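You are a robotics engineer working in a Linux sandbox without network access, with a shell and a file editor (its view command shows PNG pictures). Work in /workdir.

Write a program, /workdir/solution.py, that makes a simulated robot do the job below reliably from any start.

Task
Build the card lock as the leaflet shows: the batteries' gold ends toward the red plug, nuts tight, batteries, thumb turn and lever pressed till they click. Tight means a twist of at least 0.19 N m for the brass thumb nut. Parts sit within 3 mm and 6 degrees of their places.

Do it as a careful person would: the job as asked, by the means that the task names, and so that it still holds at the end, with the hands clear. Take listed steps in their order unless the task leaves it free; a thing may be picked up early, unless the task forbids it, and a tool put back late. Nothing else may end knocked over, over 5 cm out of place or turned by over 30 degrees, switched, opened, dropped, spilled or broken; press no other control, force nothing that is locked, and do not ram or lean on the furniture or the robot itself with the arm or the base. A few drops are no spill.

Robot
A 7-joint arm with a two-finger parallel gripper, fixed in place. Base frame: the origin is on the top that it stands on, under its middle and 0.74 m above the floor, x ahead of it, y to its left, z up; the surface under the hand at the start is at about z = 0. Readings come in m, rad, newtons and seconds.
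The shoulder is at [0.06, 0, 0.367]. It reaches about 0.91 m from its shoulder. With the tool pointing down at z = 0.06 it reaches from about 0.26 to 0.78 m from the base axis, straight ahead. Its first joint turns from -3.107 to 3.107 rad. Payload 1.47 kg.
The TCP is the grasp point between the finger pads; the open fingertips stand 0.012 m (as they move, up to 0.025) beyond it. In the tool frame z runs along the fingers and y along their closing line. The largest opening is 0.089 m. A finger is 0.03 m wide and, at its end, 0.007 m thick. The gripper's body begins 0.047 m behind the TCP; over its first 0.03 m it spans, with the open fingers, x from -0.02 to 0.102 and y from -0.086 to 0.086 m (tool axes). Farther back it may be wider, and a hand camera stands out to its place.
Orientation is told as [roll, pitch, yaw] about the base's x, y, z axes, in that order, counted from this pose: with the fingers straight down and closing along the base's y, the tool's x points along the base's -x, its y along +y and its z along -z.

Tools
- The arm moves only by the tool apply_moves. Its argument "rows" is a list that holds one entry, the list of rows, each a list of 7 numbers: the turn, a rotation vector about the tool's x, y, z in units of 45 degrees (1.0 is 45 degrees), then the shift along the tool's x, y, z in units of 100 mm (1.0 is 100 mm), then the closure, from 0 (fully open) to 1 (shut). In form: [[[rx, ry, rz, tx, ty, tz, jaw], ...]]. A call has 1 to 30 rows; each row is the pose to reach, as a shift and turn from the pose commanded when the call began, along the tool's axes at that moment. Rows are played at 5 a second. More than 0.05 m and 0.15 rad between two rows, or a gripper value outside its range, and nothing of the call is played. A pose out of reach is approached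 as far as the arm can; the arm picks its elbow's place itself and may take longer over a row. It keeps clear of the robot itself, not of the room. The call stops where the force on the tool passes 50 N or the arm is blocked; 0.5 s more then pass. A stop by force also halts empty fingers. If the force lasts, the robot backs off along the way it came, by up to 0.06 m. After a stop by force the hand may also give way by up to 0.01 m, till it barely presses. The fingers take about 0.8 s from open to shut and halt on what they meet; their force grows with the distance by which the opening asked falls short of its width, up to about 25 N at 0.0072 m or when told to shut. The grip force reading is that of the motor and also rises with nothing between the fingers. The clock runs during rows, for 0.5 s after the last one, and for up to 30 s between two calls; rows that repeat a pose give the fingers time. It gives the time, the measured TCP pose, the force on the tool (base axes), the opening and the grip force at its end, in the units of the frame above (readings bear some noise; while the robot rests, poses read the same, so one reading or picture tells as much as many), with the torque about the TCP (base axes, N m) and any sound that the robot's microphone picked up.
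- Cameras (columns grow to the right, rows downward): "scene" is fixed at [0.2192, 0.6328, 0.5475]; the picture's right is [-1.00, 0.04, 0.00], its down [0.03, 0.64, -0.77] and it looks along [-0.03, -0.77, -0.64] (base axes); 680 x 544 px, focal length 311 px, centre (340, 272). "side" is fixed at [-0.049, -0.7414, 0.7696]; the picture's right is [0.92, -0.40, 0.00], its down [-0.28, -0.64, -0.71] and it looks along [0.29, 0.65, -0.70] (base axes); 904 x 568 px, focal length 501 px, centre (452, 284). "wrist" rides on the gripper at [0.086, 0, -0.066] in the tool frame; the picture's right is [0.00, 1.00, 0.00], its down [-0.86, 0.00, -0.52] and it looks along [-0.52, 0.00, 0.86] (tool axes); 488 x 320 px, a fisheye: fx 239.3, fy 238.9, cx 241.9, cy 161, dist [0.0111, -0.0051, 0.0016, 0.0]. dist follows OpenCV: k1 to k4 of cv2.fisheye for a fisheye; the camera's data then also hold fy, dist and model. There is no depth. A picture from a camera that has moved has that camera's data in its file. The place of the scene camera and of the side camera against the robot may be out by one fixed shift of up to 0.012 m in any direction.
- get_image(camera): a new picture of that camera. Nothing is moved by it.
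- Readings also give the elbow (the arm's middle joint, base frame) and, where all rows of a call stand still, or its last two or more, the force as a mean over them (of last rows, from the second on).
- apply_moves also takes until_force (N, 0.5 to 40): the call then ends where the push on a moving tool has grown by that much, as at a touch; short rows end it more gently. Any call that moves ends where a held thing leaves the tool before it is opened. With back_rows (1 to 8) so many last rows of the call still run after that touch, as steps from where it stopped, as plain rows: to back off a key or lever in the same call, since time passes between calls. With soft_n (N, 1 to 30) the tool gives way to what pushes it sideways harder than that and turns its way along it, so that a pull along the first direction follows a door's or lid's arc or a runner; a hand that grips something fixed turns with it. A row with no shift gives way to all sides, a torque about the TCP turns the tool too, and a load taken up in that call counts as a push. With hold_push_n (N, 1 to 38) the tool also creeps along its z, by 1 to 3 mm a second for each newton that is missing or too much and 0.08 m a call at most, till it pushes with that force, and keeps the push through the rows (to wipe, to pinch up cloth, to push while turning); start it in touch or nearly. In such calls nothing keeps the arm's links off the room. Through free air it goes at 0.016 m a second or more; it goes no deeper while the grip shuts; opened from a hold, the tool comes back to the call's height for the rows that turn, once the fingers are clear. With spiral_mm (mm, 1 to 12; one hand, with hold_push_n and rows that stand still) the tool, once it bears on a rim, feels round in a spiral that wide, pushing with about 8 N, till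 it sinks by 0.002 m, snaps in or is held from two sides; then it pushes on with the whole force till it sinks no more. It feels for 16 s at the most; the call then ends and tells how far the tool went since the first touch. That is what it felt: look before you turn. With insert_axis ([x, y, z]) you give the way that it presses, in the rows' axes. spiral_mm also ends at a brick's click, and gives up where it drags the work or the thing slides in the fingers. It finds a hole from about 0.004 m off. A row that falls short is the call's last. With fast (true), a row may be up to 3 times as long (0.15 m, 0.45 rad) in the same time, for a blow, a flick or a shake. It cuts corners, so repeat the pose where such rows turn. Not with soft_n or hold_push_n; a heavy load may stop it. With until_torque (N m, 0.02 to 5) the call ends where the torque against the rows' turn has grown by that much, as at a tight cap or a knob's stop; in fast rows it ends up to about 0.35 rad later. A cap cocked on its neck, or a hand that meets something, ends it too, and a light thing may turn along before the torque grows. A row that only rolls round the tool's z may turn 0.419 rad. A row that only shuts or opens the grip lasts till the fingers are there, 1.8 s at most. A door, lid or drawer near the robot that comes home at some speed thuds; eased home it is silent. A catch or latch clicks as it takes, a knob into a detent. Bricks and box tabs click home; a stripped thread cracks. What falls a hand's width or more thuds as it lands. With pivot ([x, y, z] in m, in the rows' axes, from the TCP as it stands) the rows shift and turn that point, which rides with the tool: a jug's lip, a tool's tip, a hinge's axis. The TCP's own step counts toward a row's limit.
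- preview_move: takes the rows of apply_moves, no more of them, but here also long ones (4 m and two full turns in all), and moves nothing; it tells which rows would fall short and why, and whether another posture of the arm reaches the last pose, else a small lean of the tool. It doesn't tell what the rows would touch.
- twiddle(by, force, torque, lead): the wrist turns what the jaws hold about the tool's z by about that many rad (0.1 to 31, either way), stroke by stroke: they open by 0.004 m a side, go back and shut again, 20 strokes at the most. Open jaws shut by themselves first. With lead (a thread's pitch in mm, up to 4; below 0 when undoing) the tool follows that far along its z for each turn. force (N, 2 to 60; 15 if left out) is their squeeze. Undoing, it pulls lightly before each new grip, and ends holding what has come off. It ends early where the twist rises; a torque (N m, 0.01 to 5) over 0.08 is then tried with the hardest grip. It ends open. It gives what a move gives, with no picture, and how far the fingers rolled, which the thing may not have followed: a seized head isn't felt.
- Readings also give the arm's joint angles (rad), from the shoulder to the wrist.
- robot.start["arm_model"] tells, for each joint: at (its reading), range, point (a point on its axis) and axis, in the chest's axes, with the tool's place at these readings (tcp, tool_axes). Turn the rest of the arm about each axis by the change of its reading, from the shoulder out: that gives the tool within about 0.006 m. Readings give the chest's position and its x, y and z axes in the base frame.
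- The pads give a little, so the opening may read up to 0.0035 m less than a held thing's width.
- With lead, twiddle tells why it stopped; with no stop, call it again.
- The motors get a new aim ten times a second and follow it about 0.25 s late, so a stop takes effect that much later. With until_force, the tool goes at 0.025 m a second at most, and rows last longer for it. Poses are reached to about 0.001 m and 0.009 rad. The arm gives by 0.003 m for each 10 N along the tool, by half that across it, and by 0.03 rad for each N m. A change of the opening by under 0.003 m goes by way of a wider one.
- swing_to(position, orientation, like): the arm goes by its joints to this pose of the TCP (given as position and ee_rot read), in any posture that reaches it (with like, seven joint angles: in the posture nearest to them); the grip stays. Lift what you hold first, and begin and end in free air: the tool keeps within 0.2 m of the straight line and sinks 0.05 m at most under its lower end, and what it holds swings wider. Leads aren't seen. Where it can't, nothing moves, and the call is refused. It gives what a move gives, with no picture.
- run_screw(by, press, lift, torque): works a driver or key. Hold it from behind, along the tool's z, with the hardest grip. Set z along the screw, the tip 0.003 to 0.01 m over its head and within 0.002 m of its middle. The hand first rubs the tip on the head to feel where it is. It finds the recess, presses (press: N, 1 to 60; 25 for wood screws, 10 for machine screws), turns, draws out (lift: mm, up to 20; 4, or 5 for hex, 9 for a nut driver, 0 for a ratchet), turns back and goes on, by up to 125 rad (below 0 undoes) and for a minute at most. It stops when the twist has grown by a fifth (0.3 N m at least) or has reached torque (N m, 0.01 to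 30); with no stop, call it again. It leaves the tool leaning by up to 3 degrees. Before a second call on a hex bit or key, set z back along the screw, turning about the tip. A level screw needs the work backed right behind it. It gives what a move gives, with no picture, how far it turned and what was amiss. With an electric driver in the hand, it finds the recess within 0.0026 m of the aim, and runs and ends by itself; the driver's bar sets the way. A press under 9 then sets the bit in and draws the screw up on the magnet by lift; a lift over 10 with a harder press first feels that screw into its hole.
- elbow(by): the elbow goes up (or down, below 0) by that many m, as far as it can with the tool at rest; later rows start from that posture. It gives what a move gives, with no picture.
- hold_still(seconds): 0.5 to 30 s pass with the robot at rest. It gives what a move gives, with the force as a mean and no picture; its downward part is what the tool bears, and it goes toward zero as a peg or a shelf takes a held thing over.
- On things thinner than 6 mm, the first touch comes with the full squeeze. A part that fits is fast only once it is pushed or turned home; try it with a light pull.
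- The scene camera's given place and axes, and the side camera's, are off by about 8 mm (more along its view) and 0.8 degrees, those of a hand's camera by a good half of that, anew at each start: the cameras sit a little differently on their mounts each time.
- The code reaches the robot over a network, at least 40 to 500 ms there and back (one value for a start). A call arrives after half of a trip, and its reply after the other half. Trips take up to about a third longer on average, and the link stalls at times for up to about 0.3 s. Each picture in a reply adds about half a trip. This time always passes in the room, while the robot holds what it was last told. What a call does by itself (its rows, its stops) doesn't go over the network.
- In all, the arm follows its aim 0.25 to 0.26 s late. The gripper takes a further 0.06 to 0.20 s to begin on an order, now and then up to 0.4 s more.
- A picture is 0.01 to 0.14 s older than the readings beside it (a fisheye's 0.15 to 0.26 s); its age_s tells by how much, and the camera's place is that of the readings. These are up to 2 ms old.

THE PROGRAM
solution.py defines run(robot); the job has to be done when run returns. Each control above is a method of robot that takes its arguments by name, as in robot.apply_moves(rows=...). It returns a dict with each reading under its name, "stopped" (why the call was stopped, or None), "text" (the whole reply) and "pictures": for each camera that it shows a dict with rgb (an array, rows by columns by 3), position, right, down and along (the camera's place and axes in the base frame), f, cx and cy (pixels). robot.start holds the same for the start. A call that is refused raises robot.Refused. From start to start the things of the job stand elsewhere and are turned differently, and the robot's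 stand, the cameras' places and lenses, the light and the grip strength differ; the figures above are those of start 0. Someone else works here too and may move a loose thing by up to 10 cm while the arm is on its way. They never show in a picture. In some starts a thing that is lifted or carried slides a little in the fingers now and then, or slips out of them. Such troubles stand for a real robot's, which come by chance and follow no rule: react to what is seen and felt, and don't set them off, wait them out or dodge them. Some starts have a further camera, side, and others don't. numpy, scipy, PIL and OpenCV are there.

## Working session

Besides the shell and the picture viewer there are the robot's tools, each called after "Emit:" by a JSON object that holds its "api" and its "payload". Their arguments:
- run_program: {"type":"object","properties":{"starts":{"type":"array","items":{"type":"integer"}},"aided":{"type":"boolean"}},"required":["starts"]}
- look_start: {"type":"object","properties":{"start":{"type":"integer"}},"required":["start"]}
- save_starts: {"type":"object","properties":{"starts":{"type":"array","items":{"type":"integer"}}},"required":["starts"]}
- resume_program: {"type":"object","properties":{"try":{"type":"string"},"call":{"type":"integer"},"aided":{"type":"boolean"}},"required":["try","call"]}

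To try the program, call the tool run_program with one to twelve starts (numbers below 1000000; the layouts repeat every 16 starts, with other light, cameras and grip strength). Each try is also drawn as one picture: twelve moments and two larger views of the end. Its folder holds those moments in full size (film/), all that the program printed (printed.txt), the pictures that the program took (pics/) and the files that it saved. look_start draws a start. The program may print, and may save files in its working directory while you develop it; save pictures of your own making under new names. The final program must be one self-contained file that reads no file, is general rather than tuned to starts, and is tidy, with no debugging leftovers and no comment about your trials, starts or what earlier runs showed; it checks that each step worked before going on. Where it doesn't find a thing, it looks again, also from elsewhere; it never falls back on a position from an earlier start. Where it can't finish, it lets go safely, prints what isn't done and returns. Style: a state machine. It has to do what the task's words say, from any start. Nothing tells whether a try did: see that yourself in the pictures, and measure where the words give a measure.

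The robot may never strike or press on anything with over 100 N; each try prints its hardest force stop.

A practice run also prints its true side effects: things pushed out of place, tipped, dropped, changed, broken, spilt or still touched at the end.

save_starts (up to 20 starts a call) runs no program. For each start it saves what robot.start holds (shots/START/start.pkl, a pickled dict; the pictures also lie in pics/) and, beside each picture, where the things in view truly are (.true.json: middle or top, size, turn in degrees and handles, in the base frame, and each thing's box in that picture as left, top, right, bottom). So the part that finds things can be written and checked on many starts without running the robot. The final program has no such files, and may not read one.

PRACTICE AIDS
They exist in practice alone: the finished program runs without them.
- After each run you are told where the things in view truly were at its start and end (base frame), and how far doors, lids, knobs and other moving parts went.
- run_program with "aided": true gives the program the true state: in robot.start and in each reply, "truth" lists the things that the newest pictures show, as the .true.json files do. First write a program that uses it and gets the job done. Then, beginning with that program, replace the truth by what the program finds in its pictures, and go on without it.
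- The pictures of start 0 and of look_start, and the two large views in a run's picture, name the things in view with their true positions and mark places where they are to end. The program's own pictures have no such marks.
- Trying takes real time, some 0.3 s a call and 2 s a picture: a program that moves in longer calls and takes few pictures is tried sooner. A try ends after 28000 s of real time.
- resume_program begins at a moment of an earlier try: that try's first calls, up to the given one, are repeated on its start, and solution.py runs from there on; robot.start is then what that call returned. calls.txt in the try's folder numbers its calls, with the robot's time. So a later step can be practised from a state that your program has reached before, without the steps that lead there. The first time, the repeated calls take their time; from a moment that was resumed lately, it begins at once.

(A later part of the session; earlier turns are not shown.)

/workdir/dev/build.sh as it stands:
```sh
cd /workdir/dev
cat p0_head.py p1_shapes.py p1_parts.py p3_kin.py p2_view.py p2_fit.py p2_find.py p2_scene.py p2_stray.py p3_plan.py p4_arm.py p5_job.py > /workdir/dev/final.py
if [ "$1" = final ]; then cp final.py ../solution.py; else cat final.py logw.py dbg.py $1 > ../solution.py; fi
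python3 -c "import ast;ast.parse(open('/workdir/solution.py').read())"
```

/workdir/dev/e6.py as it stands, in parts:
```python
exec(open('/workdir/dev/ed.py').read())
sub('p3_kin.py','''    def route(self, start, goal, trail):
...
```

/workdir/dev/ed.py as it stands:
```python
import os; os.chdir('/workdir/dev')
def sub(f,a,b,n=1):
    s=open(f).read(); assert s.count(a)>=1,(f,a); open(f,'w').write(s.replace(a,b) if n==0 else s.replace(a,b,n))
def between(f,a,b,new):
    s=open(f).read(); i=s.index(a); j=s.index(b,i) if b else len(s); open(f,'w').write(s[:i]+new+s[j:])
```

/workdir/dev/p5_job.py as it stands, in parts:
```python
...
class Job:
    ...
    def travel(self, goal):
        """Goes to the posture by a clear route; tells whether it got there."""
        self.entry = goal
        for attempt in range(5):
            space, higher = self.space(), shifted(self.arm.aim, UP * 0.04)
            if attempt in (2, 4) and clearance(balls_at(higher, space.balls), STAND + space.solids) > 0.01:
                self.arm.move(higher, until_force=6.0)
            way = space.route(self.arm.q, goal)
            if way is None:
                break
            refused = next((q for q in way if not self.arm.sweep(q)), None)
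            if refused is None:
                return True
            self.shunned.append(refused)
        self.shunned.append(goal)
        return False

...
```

```bash
cd /workdir && sed -n 330,680p dev/p5_job.py
```

```text
        """The last of the way to a grasp."""
        self.arm.must_move(self.arm.corrected(backed_off(T, 0.004)), step=0.004, until_force=6.0)
        self.arm.move(self.arm.corrected(T), step=0.002, until_force=4.0)

    def grip(self, slack=0.003):
        arm, part = self.arm, self.part
        held, arm.has_clicked = inverse(arm.at) @ part.T, False
        arm.open_to(0)
        if arm.width < 0.003 or not -0.0015 - slack < arm.width - self.grasp.width < slack:
            raise Setback(f"the fingers closed to {arm.width / MM:.0f} mm on the {part.kind.name}")
        self.held = centred(part.kind, held, self.grasp)

    def forget_source(self):
        self.scene.things = [thing for thing in self.scene.things if thing is not self.source or thing.kind is BLOCK]
        self.focus, self.is_astray, self.stray = self.part.T[:3, 3], True, None
        self.tries, self.hunts, self.followed = 0, 0, []

    def take(self):
        arm = self.arm
        self.grip(0.003 if self.purpose == self.bring else 0.004 + 0.25 * self.grasp.width)
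        self.forget_source()
        arm.must_move(shifted(backed_off(arm.aim, 0.016), UP * 0.004), step=0.005, rest=0)
        arm.must_move(backed_off(arm.aim, BACK_OFF - 0.02))
        return self.purpose

    def shove(self):
        """Slides the part along the table with the shut fingertips."""
        arm, start, path = self.arm, self.arm.at[:3, 3], self.grasp.landing[:3, 3]
        self.forget_source()
        with suppress(OutOfReach):
            arm.move(shifted(arm.aim, path), 0.005, until_force=8.0)
        place = carry(self.part.T, self.part.kind.middle) + arm.at[:3, 3] - start
        arm.move(shifted(arm.aim, -0.008 * unit(path)), 0.004, rest=0)
        arm.retreat(BACK_OFF)
        return self.seek_at(place)

    def seek_at(self, place):
        """The part has been left about here; how it has come to lie is yet to be seen."""
        self.suspect(place, 0.2)
        self.clues, self.evidence = [place], []
        return self.hunt

    def free_places(self):
        """Poses for the held part on open table in easy reach, the near ones first."""
        kind, scene, spots = self.part.kind, self.scene, spots_in_reach()
        reach = norm((spots - SHOULDER)[:, :2])
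        spots = spots[(reach > 0.27) & (reach < 0.6)]
        unknown = norm(spots[:, None] - self.unseen).min(1, initial=1) < 0.03
        outline, solids = part_balls(kind, np.eye(4)), scene.obstacles() + STAND
        margin = max(0.045 - 0.006 * self.setbacks, 0.015)
        for spot in spots[np.argsort(norm(spots - self.arm.at[:3, 3]) + 0.1 * self.rng.random(len(spots)) + unknown)]:
            for yaw in self.rng.permutation(8) * PI / 4:
                T = flat(*spot[:2], 0, yaw) @ self.grasp.landing
                balls = balls_at(T, outline)
                if clearance(balls, solids) > margin and all(scene.on_table(ball, 2 * margin) for ball in balls):
                    yield T

    def set_down(self):
        """Puts the part on a free place, as upright as it can, where it can be taken properly."""
        arm, solids, ways = self.arm, self.scene.obstacles(), []
        for place in itertools.islice(self.free_places(), 400):
            T = place @ self.grasp.hold
            above = shifted(backed_off(T, 0.045), UP * 0.02)
            entry, cost = way_in(T, above, self.grasp.opening, solids, self.shunned, arm.q)
            ways += [(cost, entry, T)] * (entry is not None)
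            if len(ways) > 20:
                break
        _, entry, T = min(ways, key=lambda way: way[0], default=(0, None, None))
        if entry is None or not self.travel(entry):
            raise Setback(f"no way to put the {self.part.kind.name} down")
        if arm.move(shifted(T, UP * 0.005), 0.005, until_force=4.0):
            arm.push(arm.corrected(shifted(T, -UP * 0.001)), 3.0)
        self.expected = [self.part.kind.settled(arm.at @ self.held)]
        self.let_go(self.grasp.opening)
        return self.seek_at(carry(self.expected[0], self.part.kind.middle))

    def let_go(self, width):
        self.arm.open_to(max(self.arm.width, width))
        self.held = None
        self.arm.call("hold_still", seconds=1.0)
        self.arm.retreat(0.05)

    # ------------------------------------------------------------ states: fitting a part

    def bring(self):
        _, self.target, self.above = self.seat_for(inverse(self.held), self.grasp.width)
        if self.above is None:
            raise Setback(f"the {self.step.kind.name} can't be fitted as it is held")
        return self.align if self.travel(self.above) else self.bring

    def align(self):
        """Measures how far the part has slid down in the fingers; small differences are left to the sense of touch."""
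        kind, view = self.part.kind, self.view()
        if self.arm.width < self.grasp.width - 0.005:
            raise Setback(f"the {kind.name} is no longer in the fingers")
        slack = (0.002 if kind is COVER else 0.0005, 0.0003, 0.002, 0, 0.04 * (kind is COVER), 0.1 * (kind is CAM))
        fits = {slide: refine(placed(kind.looks, self.held), view.tool @ flat(0, 0, slide), [view], slack,
                              (4, 3, 2, 1.5))
                for slide in (0, 0.003, 0.006, 0.009)}
        fit = fits[max(fits, key=lambda slide: fits[slide].match - 10 * slide)]
        change = np.r_[(inverse(view.tool) @ fit.T)[:3, 3], turn_of(inverse(view.tool) @ fit.T)]
        change *= abs(change) > np.maximum(3 * fit.spread, (0.0012, 1, 0.0015, 1, 0.05, 0.01))
        if fit.match > 0.45 and fit.spread[2] < 0.001:
            self.held = pose((*change[:2], max(change[2], 0)), change[3:]) @ self.held
        return self.lower

    def height_left(self):
        return (self.arm.at @ self.held)[2, 3] - self.target[2, 3] - self.step.rest

    def lower(self):
        arm, T = self.arm, self.target @ inverse(self.held)
        for above in (0.006, 0.002):
            if not arm.move(arm.corrected(shifted(T, UP * (self.step.rise + above))), 0.003, until_force=5.0):
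                break
        return self.insert

    def insert(self):
        """Pushes the part lightly onto its seat; if it stands on a rim, taps round for the hole."""
        arm, step = self.arm, self.step
        for count, tap in enumerate(TAPS):
            T = shifted(self.target @ inverse(self.held), np.array(tap) * (1 + 0.4 * self.tries) + self.trim)
            if count:
                height = UP * (self.height_left() + step.rest + 0.002)
                arm.rise(0.002, rest=0)
                arm.move(arm.corrected(shifted(T, height)), 0.002, until_force=4.0)
            arm.push(arm.corrected(shifted(T, UP * (step.rest - 0.007))), 4.5)
            if self.height_left() < 0.004:
                return self.tighten if step.fastening == "thread" else self.centre if step.leeway else self.release
        self.tries += 1
        arm.must_move(shifted(self.target @ inverse(self.held), UP * (step.rise + HOVER)), step=0.005)
        if self.tries > 1:
            raise Setback(f"the {step.kind.name} doesn't go on")
        return self.align

    def centre(self):
        """Holds a part that has play just clear of its seat, and brings it to the middle by the arm's readings."""
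        arm, pin = self.arm, pin_of(self.step)
        wanted = shifted(self.target, self.trim + UP * (self.height_left() + 0.001))
        T = wanted @ inverse(self.held)
        for tolerance in np.arange(0.0002, 0.001, 0.00003):
            arm.must_move(T)
            miss = carry(wanted, pin) - carry(arm.at @ self.held, pin)
            if norm(miss[:2]) < tolerance or norm(arm.force[:2]) > 5:
                break
            T = shifted(T, 0.6 * miss * (1, 1, 0))
        return self.release

    def tighten(self):
        """Screws the nut down in bouts; each begins with the fingertips well clear of the cover."""
        arm = self.arm
        for _ in range(5):
            if arm.screw(NUT_TORQUE):
                return self.release
            arm.rise(self.target[2, 3] + 0.0075 + fingertip(self.grasp.width) - arm.aim[2, 3], step=0.002)
        self.let_go(self.grasp.opening)
        raise Setback("the nut doesn't get tight")

    def release(self):
        arm = self.arm
        if self.step.fastening == "push":
            arm.push(shifted(arm.aim, -UP * 0.012), 18.0, 0.001)
        self.part.T = shifted(arm.at @ self.held, -UP * self.height_left()) if self.step.leeway else self.target
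        self.let_go(self.grasp.width + 0.008)
        return self.press if self.step.fastening == "press" else self.verify

    def press(self):
        """Presses the part home with the shut fingertips."""
        arm, kind = self.arm, self.step.kind
        T = self.target @ flat(0, 0, kind.height + fingertip(0), yaw_of(self.grasp.hold @ FINGERS_DOWN)) @ FINGERS_DOWN
        arm.open_to(0)
        for _ in range(2):
            if not arm.has_clicked:
                arm.must_move(shifted(T, UP * 0.025))
                arm.push(arm.corrected(shifted(T, -UP * 0.012)), 3.0)
                arm.push(shifted(arm.aim, -UP * 0.018), 30.0, 0.001)
        arm.must_move(shifted(T, UP * 0.045))
        return self.verify

    def measure_seat(self, rows):
        """How surely the views show the part on its seat, and how far off it lies there."""
        step, scene = self.step, self.scene
        seat, is_cover = self.datum @ step.seat, step.kind is COVER
        fit = refine(step.kind.looks[:2] if is_cover else step.kind.looks, seat, [view for _, view, _ in rows],
                     np.add(ON_SEAT, (0, 0, 0.001 * (not is_cover), 0, 0, 0)), (4, 3, 2, 1.5, 1.5),
                     placed(BASE.looks[4:], self.datum) * bool(step.seat[2, 3] < 0.07))
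        evidence = [Evidence(step.kind, view, scene, earlier) for _, view, earlier in rows]
        guess = Locator(step.kind, seat[:3, 3], evidence, scene.hulls(), self.rng).weigh(fit.T, fit)
        return guess.certainty, carry(fit.T, pin_of(step)) - carry(seat, pin_of(step))

    def verify(self):
        """Looks at the lock: the part has to be on its seat, centred if it has play, and clicked in if it clicks."""
        step, rows = self.step, self.look_at_lock()
        if len(rows) < 2:
            raise Setback("the lock can't be viewed")
        certainty, miss = self.measure_seat(rows)
        needed = (0.6 if step.kind is BATTERY else 0.4) - 0.06 * min(self.regrips, 2)
        if certainty < needed or (abs(miss) > (0.0035, 0.0035, 0.0022)).any():
            raise Setback(f"the {step.kind.name} isn't on its seat")
        flaw = ("off centre" if step.leeway and norm(miss[:2]) > step.leeway + 0.00004 * self.regrips else
                "not clicked" if step.fastening in ("press", "push") and not self.arm.has_clicked else None)
        if flaw and self.regrips < (7 if step.leeway else 3):
            if step.leeway:
                self.adjust_trim(miss)
            return self.regrip
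        self.flaws += [f"{step.kind.name} {flaw}"] * bool(flaw)
        self.before = [(q, view) for q, view, _ in rows]
        self.scene.fitted.append(Thing(step.kind, self.target))
        self.todo.pop(0)
        self.begin_step()
        return self.survey if self.todo else self.finish

    def adjust_trim(self, miss):
        """Learns from a part that lies off its seat; less along the closing line, where each grip centres it anew."""
        pin, across = pin_of(self.step), (self.target @ self.grasp.hold)[:3, 1]
        change = (carry(self.part.T, pin) - carry(self.target, pin) - miss).clip(-0.003, 0.003) * (1, 1, 0) - self.trim
        self.trim += 0.9 * change - 0.45 * (change @ across) * across

    def regrip(self):
        """Takes hold of the part again where it lies on its seat."""
        self.regrips += 1
        self.arm.open_to(self.grasp.width + 0.008)
        if not self.travel(self.above):
            raise Setback(f"no way to the {self.step.kind.name}")
        if self.step.fastening == "press":
            return self.press
        T = self.part.T @ self.grasp.hold
        self.arm.must_move(self.arm.corrected(backed_off(T, 0.025)), step=0.008, until_force=6.0)
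        self.reach(T)
        self.grip()
        return self.insert

    # ------------------------------------------------------------ states: finding a part that is lost

    def note_clues(self, evidence):
        """Keeps the patches in a view that could be the part."""
        size = self.step.kind.shell.areas.sum() / 4
        for area, middle, _ in sorted(evidence.clues(), key=lambda clue: abs(np.log(clue[0] / size))):
            if (0.1 < area / size < 5 and self.scene.on_table(middle, 0.005)
                    and all(norm((middle - clue)[:2]) > 0.025 for clue in self.clues)):
                self.clues.append(middle)

    def begin_hunt(self):
        """Looks for what has changed on and round the lock."""
        self.is_astray, self.stray, self.clues, self.expected = True, None, [], []
        self.evidence = [Evidence(self.step.kind, view, self.scene, earlier)
                         for _, view, earlier in self.look_at_lock()]
        for evidence in self.evidence:
            self.note_clues(evidence)
        if self.above is not None and not self.clues:
            self.clues.append(carry(self.target, self.step.kind.middle))
        return self.hunt

    def hunt(self):
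        """Follows up the clues and looks for more, outward from where the part was lost."""
        fresh = [clue for clue in self.clues if sum(norm((clue - spot)[:2]) < 0.025 for spot in self.followed) < 3]
        self.clues = sorted(fresh, key=lambda clue: norm((clue - self.focus)[:2]))
        searched = norm(self.open_spots() - self.focus).min(initial=2)
        if self.clues and norm((self.clues[0] - self.focus)[:2]) < searched + 0.1:
            return self.inspect
        view = self.look_further()
        if view:
            self.tick_off(view)
            self.note_clues(Evidence(self.step.kind, view, self.scene))
        if view or self.clues:
            return self.hunt
        self.hunts, self.followed = self.hunts + 1, []
        if self.hunts > 1:
            self.scene.things = [thing for thing in self.scene.things
                                 if thing.trust >= SURE and thing.kind is not self.step.kind]
        self.suspect(self.focus, 2.0)
        return self.finish if self.hunts > 2 else self.choose if self.sources() else self.begin_hunt

    def inspect(self):
        """Looks at a clue closely from three sides, and makes out whether it is the part and how that lies."""
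        scene, kind, point = self.scene, self.step.kind, self.clues.pop(0)
        self.arm.open_to(WIDEST)
        views = (self.look_at(point, distance + 0.5 * kind.radius, azimuth_of(point) + yaw + np.array([0, 0.5, -0.5]),
                              [0.1, 0.3, -0.15, 0.55, 0.9])
                 for distance in (0.175, 0.24, 0.32) for yaw in (1.05, PI, -1.05, 0, -2.1, 2.1))
        evidence = [Evidence(kind, view, scene) for view in itertools.islice(filter(None, views), 3)]
        if any(thing.hull()[0].distance(point) < 0.05 for thing in [scene.base] + scene.of_kind(COVER)):
            evidence += self.evidence
        self.followed.append(point)
        if len(evidence) < 2:
            return self.hunt
        seats = [shifted(self.target, UP * height) for height in {0, self.step.rest}] if self.above is not None else []
        guess = Locator(kind, point, evidence, scene.hulls(), self.rng).best(seats, self.expected)
        self.expected = []
        self.followed += [point] * int(guess.certainty < 0.5) * 2
        if guess.certainty - 0.3 * max(guess.doubt, 0) < 0.55:
            return self.hunt
        self.followed = []
        T = flat(*guess.T[:3, 3], yaw_of(guess.T)) if tilt_of(guess.T) < 0.07 else guess.T
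        if (seats and tilt_of(T) < 0.01 and is_near(kind, T, self.target)
                and T[2, 3] < self.target[2, 3] + self.step.rise + 0.003):
            self.part.T = flat(*T[:3, 3], yaw_of(self.target))
            return self.regrip
        if tilt_of(T) < 0.01 and T[2, 3] < 0.002 and kind is not SPINDLE:
            self.is_astray, found = False, Thing(kind, flat(*T[:2, 3], 0, yaw_of(T)), 3.0, SURE + 0.2)
            found.area = kind.shell.areas.sum() / 4
            scene.things = [thing for thing in scene.things if not overlap(thing, found)] + [found]
        else:
            self.stray = Thing(kind, T)
        return self.choose

    # ------------------------------------------------------------ states: setbacks and the end

    def is_holding(self):
        return self.held is not None and self.arm.jaw == 1 and abs(self.arm.width / self.grasp.width - 1) < 0.4

    def lift_off_seat(self):
        """Draws a held part that is on its seat straight up, without force; tells whether it is clear now."""
        arm, step = self.arm, self.step
        if self.above is None or not is_near(step.kind, arm.at @ self.held, self.target):
            return True
        height = step.rise + HOVER - step.rest - self.height_left()
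        return height < HOVER / 2 or arm.move(shifted(arm.aim, UP * height), 0.003, until_force=12.0)

    def recover(self):
        """Gets clear. A part that is still held is put down; one that is lost or has stuck fast is looked for."""
        arm, self.shunned = self.arm, self.shunned[-8:]
        if self.datum is None:
            return self.find_lock if self.unseen is None else self.record
        if self.is_holding() and self.lift_off_seat():
            return self.set_down
        place = arm.at[:3, 3] if self.held is None else (arm.at[:3, 3] + self.focus) / 2
        self.suspect(place, 0.15 + norm(place - arm.at[:3, 3]))
        self.held, self.focus = None, arm.at[:3, 3] * (1, 1, 0)
        if self.source in self.scene.things:
            self.source.grade = self.source.visits = 0
        arm.open_to(max(arm.width + 0.006, self.grasp.opening if self.grasp else 0))
        if arm.at[2, 3] < 0.16:
            arm.retreat(0.05)
        return self.begin_hunt if self.is_astray else self.survey

    def finish(self):
        """Lets go of what is held, on a free place or else on what lies below, and lifts the hand clear."""
        arm = self.arm
        for put_down in (self.set_down, lambda: arm.push(shifted(arm.aim, -UP * arm.aim[2, 3]), 3.0, 0.003)):
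            with suppress(Setback, arm.robot.Refused):
                if self.is_holding():
                    put_down()
        arm.open_to(arm.width + 0.006)
        arm.retreat(0.04)


def run(robot):
    Job(robot).run()
```

```bash
cd /workdir/dev && grep -n "def way_in" -A28 p3_plan.py; grep -n "SETBACK" ../runs/041_start213/log.txt | head -20
```

```text
175:def way_in(T, entry, width, solids, shunned, near=None):
176-    """The posture at `entry` from which a straight move reaches T, and its cost; None if that way isn't clear."""
177-    stack = np.array([shifted(T, (entry[:3, 3] - T[:3, 3]) * share) for share in (0, 0.15, 0.4, 0.7, 1)])
178-    room = np.array(room_at(stack, width, solids))
179-    if room.min() < 0:
180-        return None, np.inf
181-    space, tried = Space(hand_balls(width), solids + [TABLE_TOP], shunned), []
182-    while len(tried) < 4:
183-        q, cost = space.posture(T, near, 0.15, unlike=tried)
184-        if q is None:
185-            break
186-        first, _ = space.posture(entry, q, margin=0.006)
187-        if first is not None and abs(first - q)[[1, 3, 4, 5]].max() < 0.8:
188-            return first, cost + ((0.012, 0.0035, 0.016) - room).clip(0) @ (100, 200, 30)
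189-        tried.append(q)
190-    return None, np.inf
191-
192-
193-def source_kind(step):
194-    return BLOCK if step.kind is SPINDLE else step.kind
195-
196-
197-def pin_of(step):
198-    """The point of a part that has to be centred, in its own frame."""
199-    return (TAIL_PIN - step.seat[:3, 3]) * bool(step.leeway)
200-
201-
202-def seats_of(step, lock):
203-    return [lock @ step.seat @ flat(0, 0, 0, 2 * PI * k / step.kind.repeats) for k in range(step.kind.repeats)]
199:  SETBACK the lock can't be viewed
214:  SETBACK the lock can't be viewed
229:  SETBACK the lock can't be viewed
244:  SETBACK the lock can't be viewed
409:  SETBACK the battery doesn't go on
534:  SETBACK the battery doesn't go on
659:  SETBACK the battery doesn't go on
784:  SETBACK the battery doesn't go on
909:  SETBACK the battery doesn't go on
1036:  SETBACK the battery doesn't go on
1161:  SETBACK the battery doesn't go on
1286:  SETBACK the battery doesn't go on
```

```bash
cd /workdir/dev && python3 - <<'E'
exec(open('/workdir/dev/ed.py').read())
sub('p5_job.py','''        self.entry = goal
        for attempt in range(5):''','''        self.entry, self.shunned = goal, [q for q in self.shunned if abs(q - goal).max() >= 0.2]
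        for attempt in range(5):''')
E
cd /workdir && bash dev/build.sh final && awk 'length>120' solution.py | wc -l && python3 -c "import solution" && python3 dev/lint.py | tail -5; cp solution.py old/final_042.py; grep -n "open(\|pickle\|savez\|truth\|imwrite" solution.py | head
```

```text
0
unused local slack in align
unused globals []
attrs never read []
attrs never set ['MARGIN', 'Refused', 'TRAVEL', 'binary_erosion', 'default_rng', 'equations', 'findall', 'get_image', 'label', 'maximum_filter', 'start']
long lines 0 max 120 lines 2288
```

Emit:
{"api": "run_program", "payload": {"starts": [240,241,242,243,244,245,246,247,248,249,250,251]}}

```text
start 240: the program ran to its end; ended at 1821 s after 768 calls; force stops 0; side effects: none; picture: runs/042_start240/film.png
truly, at the start (base frame, m): square spindle middle [0.236, -0.31, 0.027], turned -90.0 degrees; brass cam middle [0.211, -0.373, 0.006], turned 2.0 degrees; motor unit middle [0.146, -0.501, 0.009], turned -99.0 degrees; reader board middle [0.28, 0.424, 0.007], turned 78.0 degrees; battery holder middle [0.198, 0.288, 0.009], turned 173.0 degrees; lock cover middle [0.419, -0.046, 0.014], turned -93.0 degrees; blue battery middle [0.479, 0.322, 0.007], turned 132.0 degrees; blue battery middle [0.44, 0.17, 0.007], turned -67.0 degrees; blue battery middle [0.084, 0.323, 0.007], turned -54.0 degrees; blue battery middle [0.187, 0.188, 0.007], turned 134.0 degrees; brass thumb nut middle [0.328, 0.155, 0.007], turned 45.0 degrees; brass thumb nut middle [0.152, -0.114, 0.007], turned -12.0 degrees; thumb turn middle [0.224, -0.471, 0.014], turned -150.0 degrees; lever handle middle [0.4, -0.387, 0.02], turned -128.0 degrees; leaflet middle [0.598, -0.005, 0.133], turned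 -90.0 degrees
truly, at the end (base frame, m): square spindle middle [0.276, -0.15, 0.07], turned -89.0 degrees; brass cam middle [0.276, -0.15, 0.064], turned 1.0 degrees; motor unit middle [0.276, -0.099, 0.056], turned -90.0 degrees; reader board middle [0.277, -0.058, 0.059], turned -90.0 degrees; battery holder middle [0.276, 0.024, 0.056], turned -90.0 degrees; lock cover middle [0.276, -0.05, 0.06], turned -90.0 degrees; blue battery middle [0.261, 0.051, 0.058], turned -90.0 degrees; blue battery middle [0.291, 0.051, 0.058], turned -90.0 degrees; blue battery middle [0.261, -0.003, 0.058], turned -89.0 degrees; blue battery middle [0.291, -0.003, 0.058], turned -90.0 degrees; brass thumb nut middle [0.276, 0.093, 0.081], turned 19.0 degrees; brass thumb nut middle [0.276, -0.193, 0.081], turned -68.0 degrees; thumb turn middle [0.276, -0.1, 0.088], turned -90.0 degrees; lever handle middle [0.327, -0.15, 0.094], turned -90.0 degrees; leaflet middle [0.598, -0.005, 0.133], turned -90.0 degrees
The lock is built.

start 241: the program ran to its end; ended at 1377 s after 658 calls; force stops 0; side effects: none; picture: runs/042_start241/film.png
truly, at the start (base frame, m): square spindle middle [0.236, -0.41, 0.027], turned -90.0 degrees; brass cam middle [0.44, -0.645, 0.006], turned -97.0 degrees; motor unit middle [0.176, -0.364, 0.009], turned -8.0 degrees; reader board middle [0.198, 0.358, 0.007], turned 165.0 degrees; battery holder middle [0.235, 0.226, 0.009], turned -71.0 degrees; lock cover middle [0.396, -0.162, 0.014], turned 87.0 degrees; blue battery middle [0.313, 0.246, 0.007], turned 64.0 degrees; blue battery middle [0.329, 0.148, 0.011], turned -17.0 degrees; blue battery middle [0.463, 0.168, 0.007], turned 83.0 degrees; blue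 battery middle [0.426, 0.259, 0.007], turned 89.0 degrees; brass thumb nut middle [0.488, 0.226, 0.007], turned 9.0 degrees; brass thumb nut middle [0.111, -0.541, 0.007], turned -128.0 degrees; thumb turn middle [0.235, -0.603, 0.014], turned -63.0 degrees; lever handle middle [0.39, -0.493, 0.02], turned 73.0 degrees; leaflet middle [0.567, -0.146, 0.133], turned -86.0 degrees
truly, at the end (base frame, m): square spindle middle [0.276, -0.25, 0.07], turned -90.0 degrees; brass cam middle [0.276, -0.25, 0.064], turned -90.0 degrees; motor unit middle [0.275, -0.199, 0.056], turned 90.0 degrees; reader board middle [0.276, -0.158, 0.059], turned -90.0 degrees; battery holder middle [0.276, -0.075, 0.056], turned -90.0 degrees; lock cover middle [0.276, -0.15, 0.06], turned -90.0 degrees; blue battery middle [0.261, -0.048, 0.058], turned -90.0 degrees; blue battery middle [0.291, -0.103, 0.058], turned -90.0 degrees; blue battery middle [0.291, -0.048, 0.058], turned -90.0 degrees; blue battery middle [0.261, -0.103, 0.058], turned -90.0 degrees; brass thumb nut middle [0.276, -0.007, 0.081], turned -34.0 degrees; brass thumb nut middle [0.276, -0.293, 0.081], turned -111.0 degrees; thumb turn middle [0.276, -0.2, 0.088], turned -90.0 degrees; lever handle middle [0.327, -0.25, 0.094], turned -90.0 degrees; leaflet middle [0.567, -0.146, 0.133], turned -86.0 degrees
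The lock is built.

start 242: the program ran to its end; ended at 1777 s after 1006 calls; force stops 0; side effects: none; picture: runs/042_start242/film.png
truly, at the start (base frame, m): square spindle middle [0.186, -0.46, 0.027], turned -90.0 degrees; brass cam middle [0.168, -0.547, 0.006], turned 172.0 degrees; motor unit middle [0.104, -0.462, 0.009], turned 103.0 degrees; reader board middle [0.069, 0.245, 0.007], turned 142.0 degrees; battery holder middle [0.179, 0.079, 0.009], turned -92.0 degrees; lock cover middle [0.383, -0.198, 0.014], turned -92.0 degrees; blue battery middle [0.226, 0.112, 0.007], turned 125.0 degrees; blue battery middle [0.372, 0.003, 0.007], turned -157.0 degrees; blue battery middle [0.151, -0.058, 0.007], turned -126.0 degrees; blue battery middle [0.436, 0.107, 0.007], turned -61.0 degrees; brass thumb nut middle [0.222, 0.257, 0.007], turned -37.0 degrees; brass thumb nut middle [0.363, -0.5, 0.007], turned -143.0 degrees; thumb turn middle [0.133, -0.361, 0.014], turned 74.0 degrees; lever handle middle [0.47, -0.57, 0.02], turned -100.0 degrees
truly, at the end (base frame, m): square spindle middle [0.226, -0.3, 0.07], turned -89.0 degrees; brass cam middle [0.226, -0.301, 0.064], turned -178.0 degrees; motor unit middle [0.226, -0.251, 0.056], turned 90.0 degrees; battery holder middle [0.179, 0.079, 0.009], turned -92.0 degrees; lock cover middle [0.383, -0.198, 0.014], turned -92.0 degrees; blue battery middle [0.226, 0.112, 0.007], turned 125.0 degrees; blue battery middle [0.372, 0.003, 0.007], turned -157.0 degrees; blue battery middle [0.151, -0.058, 0.007], turned -126.0 degrees; blue battery middle [0.436, 0.107, 0.007], turned -61.0 degrees; brass thumb nut middle [0.222, 0.257, 0.007], turned -37.0 degrees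; brass thumb nut middle [0.363, -0.5, 0.007], turned -143.0 degrees; thumb turn middle [0.133, -0.361, 0.014], turned 74.0 degrees; lever handle middle [0.47, -0.57, 0.02], turned -100.0 degrees
Not done: reader board not fitted, battery holder not fitted, battery not fitted, battery not fitted, battery not fitted, battery not fitted, cover not fitted, nut not fitted, nut not fitted, thumb turn not fitted, lever not fitted

start 243: the program ran to its end; ended at 1350 s after 676 calls; force stops 0; side effects: none; picture: runs/042_start243/film.png
truly, at the start (base frame, m): square spindle middle [0.236, -0.46, 0.027], turned -90.0 degrees; brass cam middle [0.078, -0.255, 0.006], turned -167.0 degrees; motor unit middle [0.373, -0.617, 0.009], turned 157.0 degrees; reader board middle [0.466, 0.139, 0.007], turned -113.0 degrees; battery holder middle [0.201, 0.065, 0.009], turned -63.0 degrees; lock cover middle [0.429, -0.218, 0.014], turned -89.0 degrees; blue battery middle [0.425, 0.3, 0.007], turned -115.0 degrees; blue battery middle [0.316, 0.264, 0.007], turned -76.0 degrees; blue battery middle [0.166, 0.203, 0.007], turned -68.0 degrees; blue battery middle [0.288, 0.326, 0.007], turned -140.0 degrees; brass thumb nut middle [0.367, 0.229, 0.007], turned 53.0 degrees; brass thumb nut middle [0.132, -0.39, 0.007], turned 144.0 degrees; thumb turn middle [0.272, -0.601, 0.014], turned -159.0 degrees; lever handle middle [0.346, -0.439, 0.02], turned 17.0 degrees; leaflet middle [0.597, -0.222, 0.133], turned -89.0 degrees
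truly, at the end (base frame, m): square spindle middle [0.276, -0.3, 0.07], turned -90.0 degrees; brass cam middle [0.276, -0.301, 0.064], turned 180.0 degrees; motor unit middle [0.276, -0.251, 0.056], turned 90.0 degrees; reader board middle [0.277, -0.208, 0.059], turned -90.0 degrees; battery holder middle [0.276, -0.126, 0.056], turned -89.0 degrees; lock cover middle [0.275, -0.2, 0.06], turned -90.0 degrees; blue battery middle [0.291, -0.098, 0.058], turned -90.0 degrees; blue battery middle [0.261, -0.099, 0.058], turned -89.0 degrees; blue battery middle [0.261, -0.153, 0.058], turned -90.0 degrees; brass thumb nut middle [0.276, -0.057, 0.081], turned -64.0 degrees; brass thumb nut middle [0.276, -0.343, 0.081], turned 130.0 degrees; thumb turn middle [0.276, -0.25, 0.088], turned -90.0 degrees; lever handle middle [0.326, -0.301, 0.094], turned -90.0 degrees; leaflet middle [0.597, -0.222, 0.133], turned -89.0 degrees
The lock is built.

start 244: the program ran to its end; ended at 556 s after 429 calls; force stops 0; side effects: none; picture: runs/042_start244/film.png
truly, at the start (base frame, m): square spindle middle [0.236, -0.41, 0.027], turned -90.0 degrees; brass cam middle [0.083, -0.329, 0.006], turned -32.0 degrees; motor unit middle [0.232, -0.577, 0.009], turned -25.0 degrees; reader board middle [0.482, 0.227, 0.007], turned -174.0 degrees; battery holder middle [0.19, 0.06, 0.009], turned 64.0 degrees; lock cover middle [0.395, -0.167, 0.014], turned -93.0 degrees; blue battery middle [0.39, 0.021, 0.007], turned 1.0 degrees; blue battery middle [0.207, 0.225, 0.007], turned 110.0 degrees; blue battery middle [0.509, 0.105, 0.007], turned -132.0 degrees; blue battery middle [0.238, 0.381, 0.007], turned 14.0 degrees; brass thumb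 nut middle [0.514, 0.162, 0.007], turned -91.0 degrees; brass thumb nut middle [0.318, -0.444, 0.007], turned 51.0 degrees; thumb turn middle [0.104, -0.462, 0.014], turned -60.0 degrees; lever handle middle [0.416, -0.519, 0.02], turned 24.0 degrees
truly, at the end (base frame, m): square spindle middle [0.236, -0.41, 0.027], turned -90.0 degrees; brass cam middle [0.083, -0.329, 0.006], turned -32.0 degrees; motor unit middle [0.232, -0.577, 0.009], turned -25.0 degrees; reader board middle [0.482, 0.227, 0.007], turned -174.0 degrees; battery holder middle [0.19, 0.06, 0.009], turned 64.0 degrees; lock cover middle [0.395, -0.167, 0.014], turned -93.0 degrees; blue battery middle [0.39, 0.021, 0.007], turned 1.0 degrees; blue battery middle [0.207, 0.225, 0.007], turned 110.0 degrees; blue battery middle [0.509, 0.105, 0.007], turned -132.0 degrees; blue battery middle [0.238, 0.381, 0.007], turned 14.0 degrees; brass thumb nut middle [0.514, 0.162, 0.007], turned -91.0 degrees; brass thumb nut middle [0.318, -0.444, 0.007], turned 51.0 degrees; thumb turn middle [0.104, -0.462, 0.014], turned -60.0 degrees; lever handle middle [0.416, -0.519, 0.02], turned 24.0 degrees
Setback: the lock base wasn't found
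Setback: the lock base wasn't found
Setback: the lock base wasn't found
Setback: the lock base wasn't found
Setback: the lock base wasn't found
Setback: the lock base wasn't found
Setback: the lock base wasn't found
Setback: the lock base wasn't found
Setback: the lock base wasn't found
Setback: the lock base wasn't found
Setback: the lock base wasn't found
Setback: the lock base wasn't found
Setback: the lock base wasn't found
Setback: the lock base wasn't found
Setback: the lock base wasn't found
Setback: the lock base wasn't found
Setback: the lock base wasn't found
Not done: motor unit not fitted, spindle not fitted, cam not fitted, reader board not fitted, battery holder not fitted, battery not fitted, battery not fitted, battery not fitted, battery not fitted, cover not fitted, nut not fitted, nut not fitted, thumb turn not fitted, lever not fitted

start 245: the program ran to its end; ended at 1465 s after 657 calls; force stops 1, the hardest at 78 N; side effects: none; picture: runs/042_start245/film.png
truly, at the start (base frame, m): square spindle middle [0.236, -0.36, 0.027], turned -90.0 degrees; brass cam middle [0.504, -0.398, 0.006], turned 23.0 degrees; motor unit middle [0.088, -0.524, 0.009], turned -66.0 degrees; reader board middle [0.507, 0.335, 0.007], turned 168.0 degrees; battery holder middle [0.237, 0.31, 0.009], turned 96.0 degrees; lock cover middle [0.407, -0.137, 0.014], turned 81.0 degrees; blue battery middle [0.243, 0.144, 0.007], turned -22.0 degrees; blue battery middle [0.151, 0.237, 0.007], turned 137.0 degrees; blue battery middle [0.465, 0.225, 0.007], turned -124.0 degrees; blue battery middle [0.162, -0.129, 0.007], turned 29.0 degrees; brass thumb nut middle [0.425, 0.096, 0.007], turned 128.0 degrees; brass thumb nut middle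 [0.348, -0.615, 0.007], turned -97.0 degrees; thumb turn middle [0.099, -0.261, 0.014], turned -66.0 degrees; lever handle middle [0.219, -0.444, 0.02], turned -74.0 degrees; leaflet middle [0.587, -0.069, 0.133], turned -90.0 degrees
truly, at the end (base frame, m): square spindle middle [0.276, -0.2, 0.07], turned -90.0 degrees; brass cam middle [0.276, -0.2, 0.064], turned -1.0 degrees; motor unit middle [0.275, -0.149, 0.056], turned -90.0 degrees; reader board middle [0.276, -0.108, 0.059], turned -90.0 degrees; battery holder middle [0.276, -0.026, 0.056], turned -90.0 degrees; lock cover middle [0.276, -0.1, 0.06], turned -90.0 degrees; blue battery middle [0.292, 0.001, 0.058], turned -90.0 degrees; blue battery middle [0.261, -0.053, 0.058], turned -90.0 degrees; blue battery middle [0.262, 0.001, 0.058], turned -90.0 degrees; blue battery middle [0.291, -0.053, 0.058], turned -90.0 degrees; brass thumb nut middle [0.276, 0.043, 0.081], turned 89.0 degrees; brass thumb nut middle [0.276, -0.243, 0.081], turned -109.0 degrees; thumb turn middle [0.276, -0.15, 0.088], turned -90.0 degrees; lever handle middle [0.326, -0.2, 0.094], turned -90.0 degrees; leaflet middle [0.587, -0.069, 0.133], turned -90.0 degrees
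The lock is built.

start 246: the program ran to its end; ended at 1524 s after 696 calls; force stops 0; side effects: none; picture: runs/042_start246/film.png
truly, at the start (base frame, m): square spindle middle [0.236, -0.41, 0.027], turned -90.0 degrees; brass cam middle [0.312, -0.37, 0.006], turned -63.0 degrees; motor unit middle [0.298, -0.474, 0.009], turned 107.0 degrees; reader board middle [0.385, 0.348, 0.007], turned 52.0 degrees; battery holder middle [0.183, 0.053, 0.009], turned 81.0 degrees; lock cover middle [0.386, -0.16, 0.014], turned -94.0 degrees; blue battery middle [0.505, 0.046, 0.007], turned -5.0 degrees; blue battery middle [0.446, 0.144, 0.007], turned 76.0 degrees; blue battery middle [0.183, 0.288, 0.007], turned 74.0 degrees; blue battery middle [0.272, 0.218, 0.007], turned 20.0 degrees; brass thumb nut middle [0.479, 0.275, 0.007], turned 113.0 degrees; brass thumb nut middle [0.135, -0.246, 0.007], turned -100.0 degrees; thumb turn middle [0.437, -0.555, 0.014], turned -101.0 degrees; lever handle middle [0.065, -0.35, 0.02], turned 22.0 degrees; leaflet middle [0.578, -0.245, 0.133], turned -86.0 degrees
truly, at the end (base frame, m): square spindle middle [0.276, -0.251, 0.07], turned -90.0 degrees; brass cam middle [0.275, -0.251, 0.064], turned -90.0 degrees; motor unit middle [0.276, -0.201, 0.056], turned 90.0 degrees; reader board middle [0.275, -0.157, 0.059], turned -90.0 degrees; battery holder middle [0.276, -0.077, 0.056], turned -90.0 degrees; lock cover middle [0.276, -0.15, 0.06], turned -90.0 degrees; blue battery middle [0.291, -0.104, 0.058], turned -90.0 degrees; blue battery middle [0.261, -0.049, 0.058], turned -90.0 degrees; blue battery middle [0.261, -0.104, 0.058], turned -90.0 degrees; blue battery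 middle [0.291, -0.049, 0.058], turned -91.0 degrees; brass thumb nut middle [0.276, -0.293, 0.081], turned 9.0 degrees; brass thumb nut middle [0.276, -0.007, 0.081], turned -22.0 degrees; thumb turn middle [0.276, -0.2, 0.088], turned -90.0 degrees; lever handle middle [0.326, -0.25, 0.094], turned -90.0 degrees; leaflet middle [0.578, -0.245, 0.133], turned -86.0 degrees
The lock is built.

start 247: the program ran to its end; ended at 1329 s after 672 calls; force stops 0; side effects: none; picture: runs/042_start247/film.png
truly, at the start (base frame, m): square spindle middle [0.236, -0.46, 0.027], turned -90.0 degrees; brass cam middle [0.294, -0.563, 0.006], turned 25.0 degrees; motor unit middle [0.162, -0.543, 0.009], turned -13.0 degrees; reader board middle [0.471, 0.183, 0.007], turned -163.0 degrees; battery holder middle [0.221, 0.315, 0.009], turned 97.0 degrees; lock cover middle [0.397, -0.238, 0.014], turned 95.0 degrees; blue battery middle [0.44, 0.112, 0.007], turned 158.0 degrees; blue battery middle [0.407, -0.036, 0.007], turned 130.0 degrees; blue battery middle [0.172, -0.006, 0.007], turned 58.0 degrees; blue battery middle [0.399, -0.006, 0.007], turned 1.0 degrees; brass thumb nut middle [0.533, 0.077, 0.007], turned 61.0 degrees; brass thumb nut middle [0.329, -0.665, 0.007], turned 18.0 degrees; thumb turn middle [0.127, -0.615, 0.014], turned 137.0 degrees; lever handle middle [0.115, -0.292, 0.02], turned 178.0 degrees; leaflet middle [0.572, -0.278, 0.133], turned -94.0 degrees
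truly, at the end (base frame, m): square spindle middle [0.276, -0.3, 0.07], turned -89.0 degrees; brass cam middle [0.276, -0.3, 0.064], turned 1.0 degrees; motor unit middle [0.275, -0.25, 0.056], turned 90.0 degrees; reader board middle [0.277, -0.209, 0.059], turned -90.0 degrees; battery holder middle [0.276, -0.126, 0.056], turned -90.0 degrees; lock cover middle [0.276, -0.2, 0.06], turned -90.0 degrees; blue battery middle [0.261, -0.098, 0.058], turned -89.0 degrees; blue battery middle [0.291, -0.098, 0.058], turned -89.0 degrees; blue battery middle [0.291, -0.153, 0.058], turned -91.0 degrees; blue battery middle [0.261, -0.153, 0.058], turned -90.0 degrees; brass thumb nut middle [0.276, -0.057, 0.081], turned 9.0 degrees; brass thumb nut middle [0.276, -0.343, 0.081], turned -10.0 degrees; thumb turn middle [0.276, -0.25, 0.088], turned 90.0 degrees; lever handle middle [0.326, -0.3, 0.094], turned -90.0 degrees; leaflet middle [0.572, -0.278, 0.133], turned -94.0 degrees
The lock is built.

start 248: the program ran to its end; ended at 1448 s after 701 calls; force stops 0; side effects: none; picture: runs/042_start248/film.png
truly, at the start (base frame, m): square spindle middle [0.236, -0.51, 0.027], turned -90.0 degrees; brass cam middle [0.32, -0.563, 0.006], turned -78.0 degrees; motor unit middle [0.098, -0.387, 0.009], turned 136.0 degrees; reader board middle [0.449, 0.047, 0.007], turned 145.0 degrees; battery holder middle [0.253, 0.074, 0.009], turned -72.0 degrees; lock cover middle [0.385, -0.311, 0.014], turned -85.0 degrees; blue battery middle [0.438, 0.241, 0.007], turned -74.0 degrees; blue battery middle [0.355, -0.098, 0.007], turned -86.0 degrees; blue battery middle [0.13, 0.258, 0.007], turned -13.0 degrees; blue battery middle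 [0.343, 0.235, 0.007], turned -180.0 degrees; brass thumb nut middle [0.354, 0.166, 0.007], turned -47.0 degrees; brass thumb nut middle [0.225, -0.65, 0.007], turned -106.0 degrees; thumb turn middle [0.423, -0.551, 0.014], turned 34.0 degrees; lever handle middle [0.407, -0.636, 0.02], turned 89.0 degrees; leaflet middle [0.589, -0.245, 0.133], turned -90.0 degrees
truly, at the end (base frame, m): square spindle middle [0.276, -0.35, 0.07], turned -90.0 degrees; brass cam middle [0.276, -0.35, 0.064], turned -89.0 degrees; motor unit middle [0.276, -0.301, 0.056], turned 90.0 degrees; reader board middle [0.277, -0.258, 0.059], turned -90.0 degrees; battery holder middle [0.276, -0.176, 0.056], turned -90.0 degrees; lock cover middle [0.276, -0.25, 0.06], turned -90.0 degrees; blue battery middle [0.261, -0.148, 0.058], turned -90.0 degrees; blue battery middle [0.261, -0.203, 0.058], turned -90.0 degrees; blue battery middle [0.291, -0.148, 0.058], turned -90.0 degrees; brass thumb nut middle [0.276, -0.107, 0.081], turned -125.0 degrees; brass thumb nut middle [0.276, -0.393, 0.081], turned -127.0 degrees; thumb turn middle [0.276, -0.3, 0.088], turned 90.0 degrees; lever handle middle [0.327, -0.35, 0.094], turned -90.0 degrees; leaflet middle [0.589, -0.245, 0.133], turned -90.0 degrees
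The lock is built.

start 249: the program ran to its end; ended at 1510 s after 730 calls; force stops 0; side effects: none; picture: runs/042_start249/film.png
truly, at the start (base frame, m): square spindle middle [0.186, -0.41, 0.027], turned -90.0 degrees; brass cam middle [0.442, -0.449, 0.006], turned 93.0 degrees; motor unit middle [0.112, -0.643, 0.009], turned 83.0 degrees; reader board middle [0.215, 0.331, 0.007], turned -92.0 degrees; battery holder middle [0.179, 0.166, 0.009], turned 110.0 degrees; lock cover middle [0.358, -0.189, 0.014], turned -79.0 degrees; blue battery middle [0.394, 0.103, 0.007], turned -165.0 degrees; blue battery middle [0.385, 0.159, 0.007], turned -121.0 degrees; blue battery middle [0.326, 0.029, 0.007], turned -35.0 degrees; blue battery middle [0.308, 0.268, 0.007], turned 79.0 degrees; brass thumb nut middle [0.476, 0.101, 0.007], turned -169.0 degrees; brass thumb nut middle [0.342, -0.496, 0.007], turned -135.0 degrees; thumb turn middle [0.412, -0.511, 0.014], turned -73.0 degrees; lever handle middle [0.107, -0.546, 0.02], turned 78.0 degrees; leaflet middle [0.53, -0.15, 0.133], turned -90.0 degrees
truly, at the end (base frame, m): square spindle middle [0.226, -0.25, 0.07], turned -90.0 degrees; brass cam middle [0.226, -0.251, 0.064], turned 89.0 degrees; motor unit middle [0.226, -0.201, 0.056], turned 90.0 degrees; battery holder middle [0.226, -0.076, 0.056], turned -90.0 degrees; lock cover middle [0.226, -0.15, 0.06], turned -90.0 degrees; blue battery middle [0.211, -0.103, 0.058], turned -90.0 degrees; blue battery middle [0.241, -0.049, 0.058], turned -90.0 degrees; blue battery middle [0.211, -0.049, 0.058], turned -90.0 degrees; blue battery middle [0.241, -0.103, 0.058], turned -90.0 degrees; brass thumb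 nut middle [0.226, -0.293, 0.081], turned 77.0 degrees; brass thumb nut middle [0.226, -0.007, 0.081], turned 160.0 degrees; thumb turn middle [0.226, -0.2, 0.088], turned -90.0 degrees; lever handle middle [0.276, -0.25, 0.094], turned -90.0 degrees; leaflet middle [0.53, -0.15, 0.133], turned -90.0 degrees
Setback: the fingers lost what they were turning
The lock is built.

start 250: the program ran to its end; ended at 1546 s after 767 calls; force stops 0; side effects: none; picture: runs/042_start250/film.png
truly, at the start (base frame, m): square spindle middle [0.236, -0.41, 0.027], turned -90.0 degrees; brass cam middle [0.247, -0.572, 0.006], turned 95.0 degrees; motor unit middle [0.404, -0.529, 0.009], turned -42.0 degrees; reader board middle [0.21, 0.309, 0.007], turned 114.0 degrees; battery holder middle [0.163, 0.142, 0.009], turned -90.0 degrees; lock cover middle [0.413, -0.147, 0.014], turned 94.0 degrees; blue battery middle [0.343, 0.285, 0.007], turned -123.0 degrees; blue battery middle [0.215, 0.391, 0.007], turned 166.0 degrees; blue battery middle [0.399, 0.138, 0.01], turned -44.0 degrees; blue battery middle [0.447, 0.074, 0.007], turned 15.0 degrees; brass thumb nut middle [0.519, 0.1, 0.007], turned -104.0 degrees; brass thumb nut middle [0.376, -0.349, 0.007], turned -45.0 degrees; thumb turn middle [0.096, -0.261, 0.014], turned 2.0 degrees; lever handle middle [0.27, -0.488, 0.02], turned -60.0 degrees
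truly, at the end (base frame, m): square spindle middle [0.276, -0.25, 0.07], turned -90.0 degrees; brass cam middle [0.276, -0.251, 0.064], turned 89.0 degrees; motor unit middle [0.276, -0.201, 0.056], turned -90.0 degrees; reader board middle [0.276, -0.159, 0.059], turned -90.0 degrees; battery holder middle [0.276, -0.077, 0.056], turned -90.0 degrees; lock cover middle [0.276, -0.15, 0.06], turned -90.0 degrees; blue battery middle [0.261, -0.049, 0.058], turned -90.0 degrees; blue battery middle [0.261, -0.104, 0.058], turned -90.0 degrees; blue battery middle [0.291, -0.104, 0.058], turned -90.0 degrees; blue battery middle [0.291, -0.049, 0.058], turned -90.0 degrees; brass thumb nut middle [0.276, -0.293, 0.081], turned 168.0 degrees; brass thumb nut middle [0.276, -0.007, 0.081], turned 9.0 degrees; thumb turn middle [0.276, -0.2, 0.088], turned 90.0 degrees; lever handle middle [0.326, -0.25, 0.094], turned -90.0 degrees; leaflet middle [0.588, -0.178, 0.133], turned -88.0 degrees
Setback: the part slipped out of the fingers
Setback: the part slipped out of the fingers
The lock is built.

start 251: the program ran to its end; ended at 1502 s after 718 calls; force stops 0; side effects: none; picture: runs/042_start251/film.png
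truly, at the start (base frame, m): square spindle middle [0.236, -0.11, 0.027], turned -90.0 degrees; brass cam middle [0.386, -0.004, 0.006], turned -147.0 degrees; motor unit middle [0.384, -0.242, 0.009], turned -32.0 degrees; reader board middle [0.216, 0.404, 0.007], turned 147.0 degrees; battery holder middle [0.194, 0.618, 0.009], turned -96.0 degrees; lock cover middle [0.384, 0.197, 0.014], turned -87.0 degrees; blue battery middle [0.281, 0.593, 0.007], turned -16.0 degrees; blue battery middle [0.467, 0.527, 0.007], turned 40.0 degrees; blue battery middle [0.574, 0.34, 0.007], turned 108.0 degrees; blue battery middle [0.354, 0.499, 0.011], turned 121.0 degrees; brass thumb nut middle [0.039, 0.494, 0.007], turned -4.0 degrees; brass thumb nut middle [0.175, -0.027, 0.007], turned -66.0 degrees; thumb turn middle [0.345, -0.1, 0.014], turned 18.0 degrees; lever handle middle [0.502, -0.217, 0.02], turned -101.0 degrees; leaflet middle [0.548, 0.066, 0.133], turned -89.0 degrees
truly, at the end (base frame, m): square spindle middle [0.276, 0.05, 0.07], turned -90.0 degrees; brass cam middle [0.276, 0.05, 0.064], turned -180.0 degrees; motor unit middle [0.276, 0.1, 0.056], turned 90.0 degrees; reader board middle [0.276, 0.143, 0.059], turned -90.0 degrees; battery holder middle [0.276, 0.224, 0.056], turned -90.0 degrees; lock cover middle [0.276, 0.15, 0.06], turned -90.0 degrees; blue battery middle [0.261, 0.252, 0.058], turned -90.0 degrees; blue battery middle [0.292, 0.252, 0.058], turned -90.0 degrees; blue battery middle [0.291, 0.197, 0.058], turned -90.0 degrees; blue battery middle [0.261, 0.197, 0.058], turned -90.0 degrees; brass thumb nut middle [0.276, 0.293, 0.081], turned -60.0 degrees; brass thumb nut middle [0.276, 0.007, 0.081], turned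 -66.0 degrees; thumb turn middle [0.276, 0.1, 0.088], turned 90.0 degrees; lever handle middle [0.326, 0.05, 0.094], turned -90.0 degrees; leaflet middle [0.548, 0.066, 0.133], turned -89.0 degrees
The lock is built.
```

```bash
cd /workdir; ls runs/042_start244 runs/042_start242; ls runs/042_start244/pics | head -8; ls runs/042_start242/pics | wc -l; grep -n -i "force\b.*pass\|stopped" runs/042_start245/calls.txt | head; sed -n 1,12p runs/042_start244/calls.txt | cut -c1-250
```

```text
runs/042_start242:
calls.txt
film
film.png
pics
printed.txt
solution.py

runs/042_start244:
calls.txt
film
film.png
pics
printed.txt
solution.py
000_scene.json
000_scene.png
000_side.json
000_side.png
000_wrist.json
000_wrist.png
006_wrist.json
006_wrist.png
540
1 0.8 s apply_moves
2 2.5 s swing_to
3 4.4 s swing_to
4 5.5 s hold_still
5 5.5 s get_image
6 7.4 s swing_to
7 8.5 s hold_still
8 8.5 s get_image
9 10.2 s swing_to
10 11.3 s hold_still
11 11.3 s get_image
12 13.2 s swing_to
```

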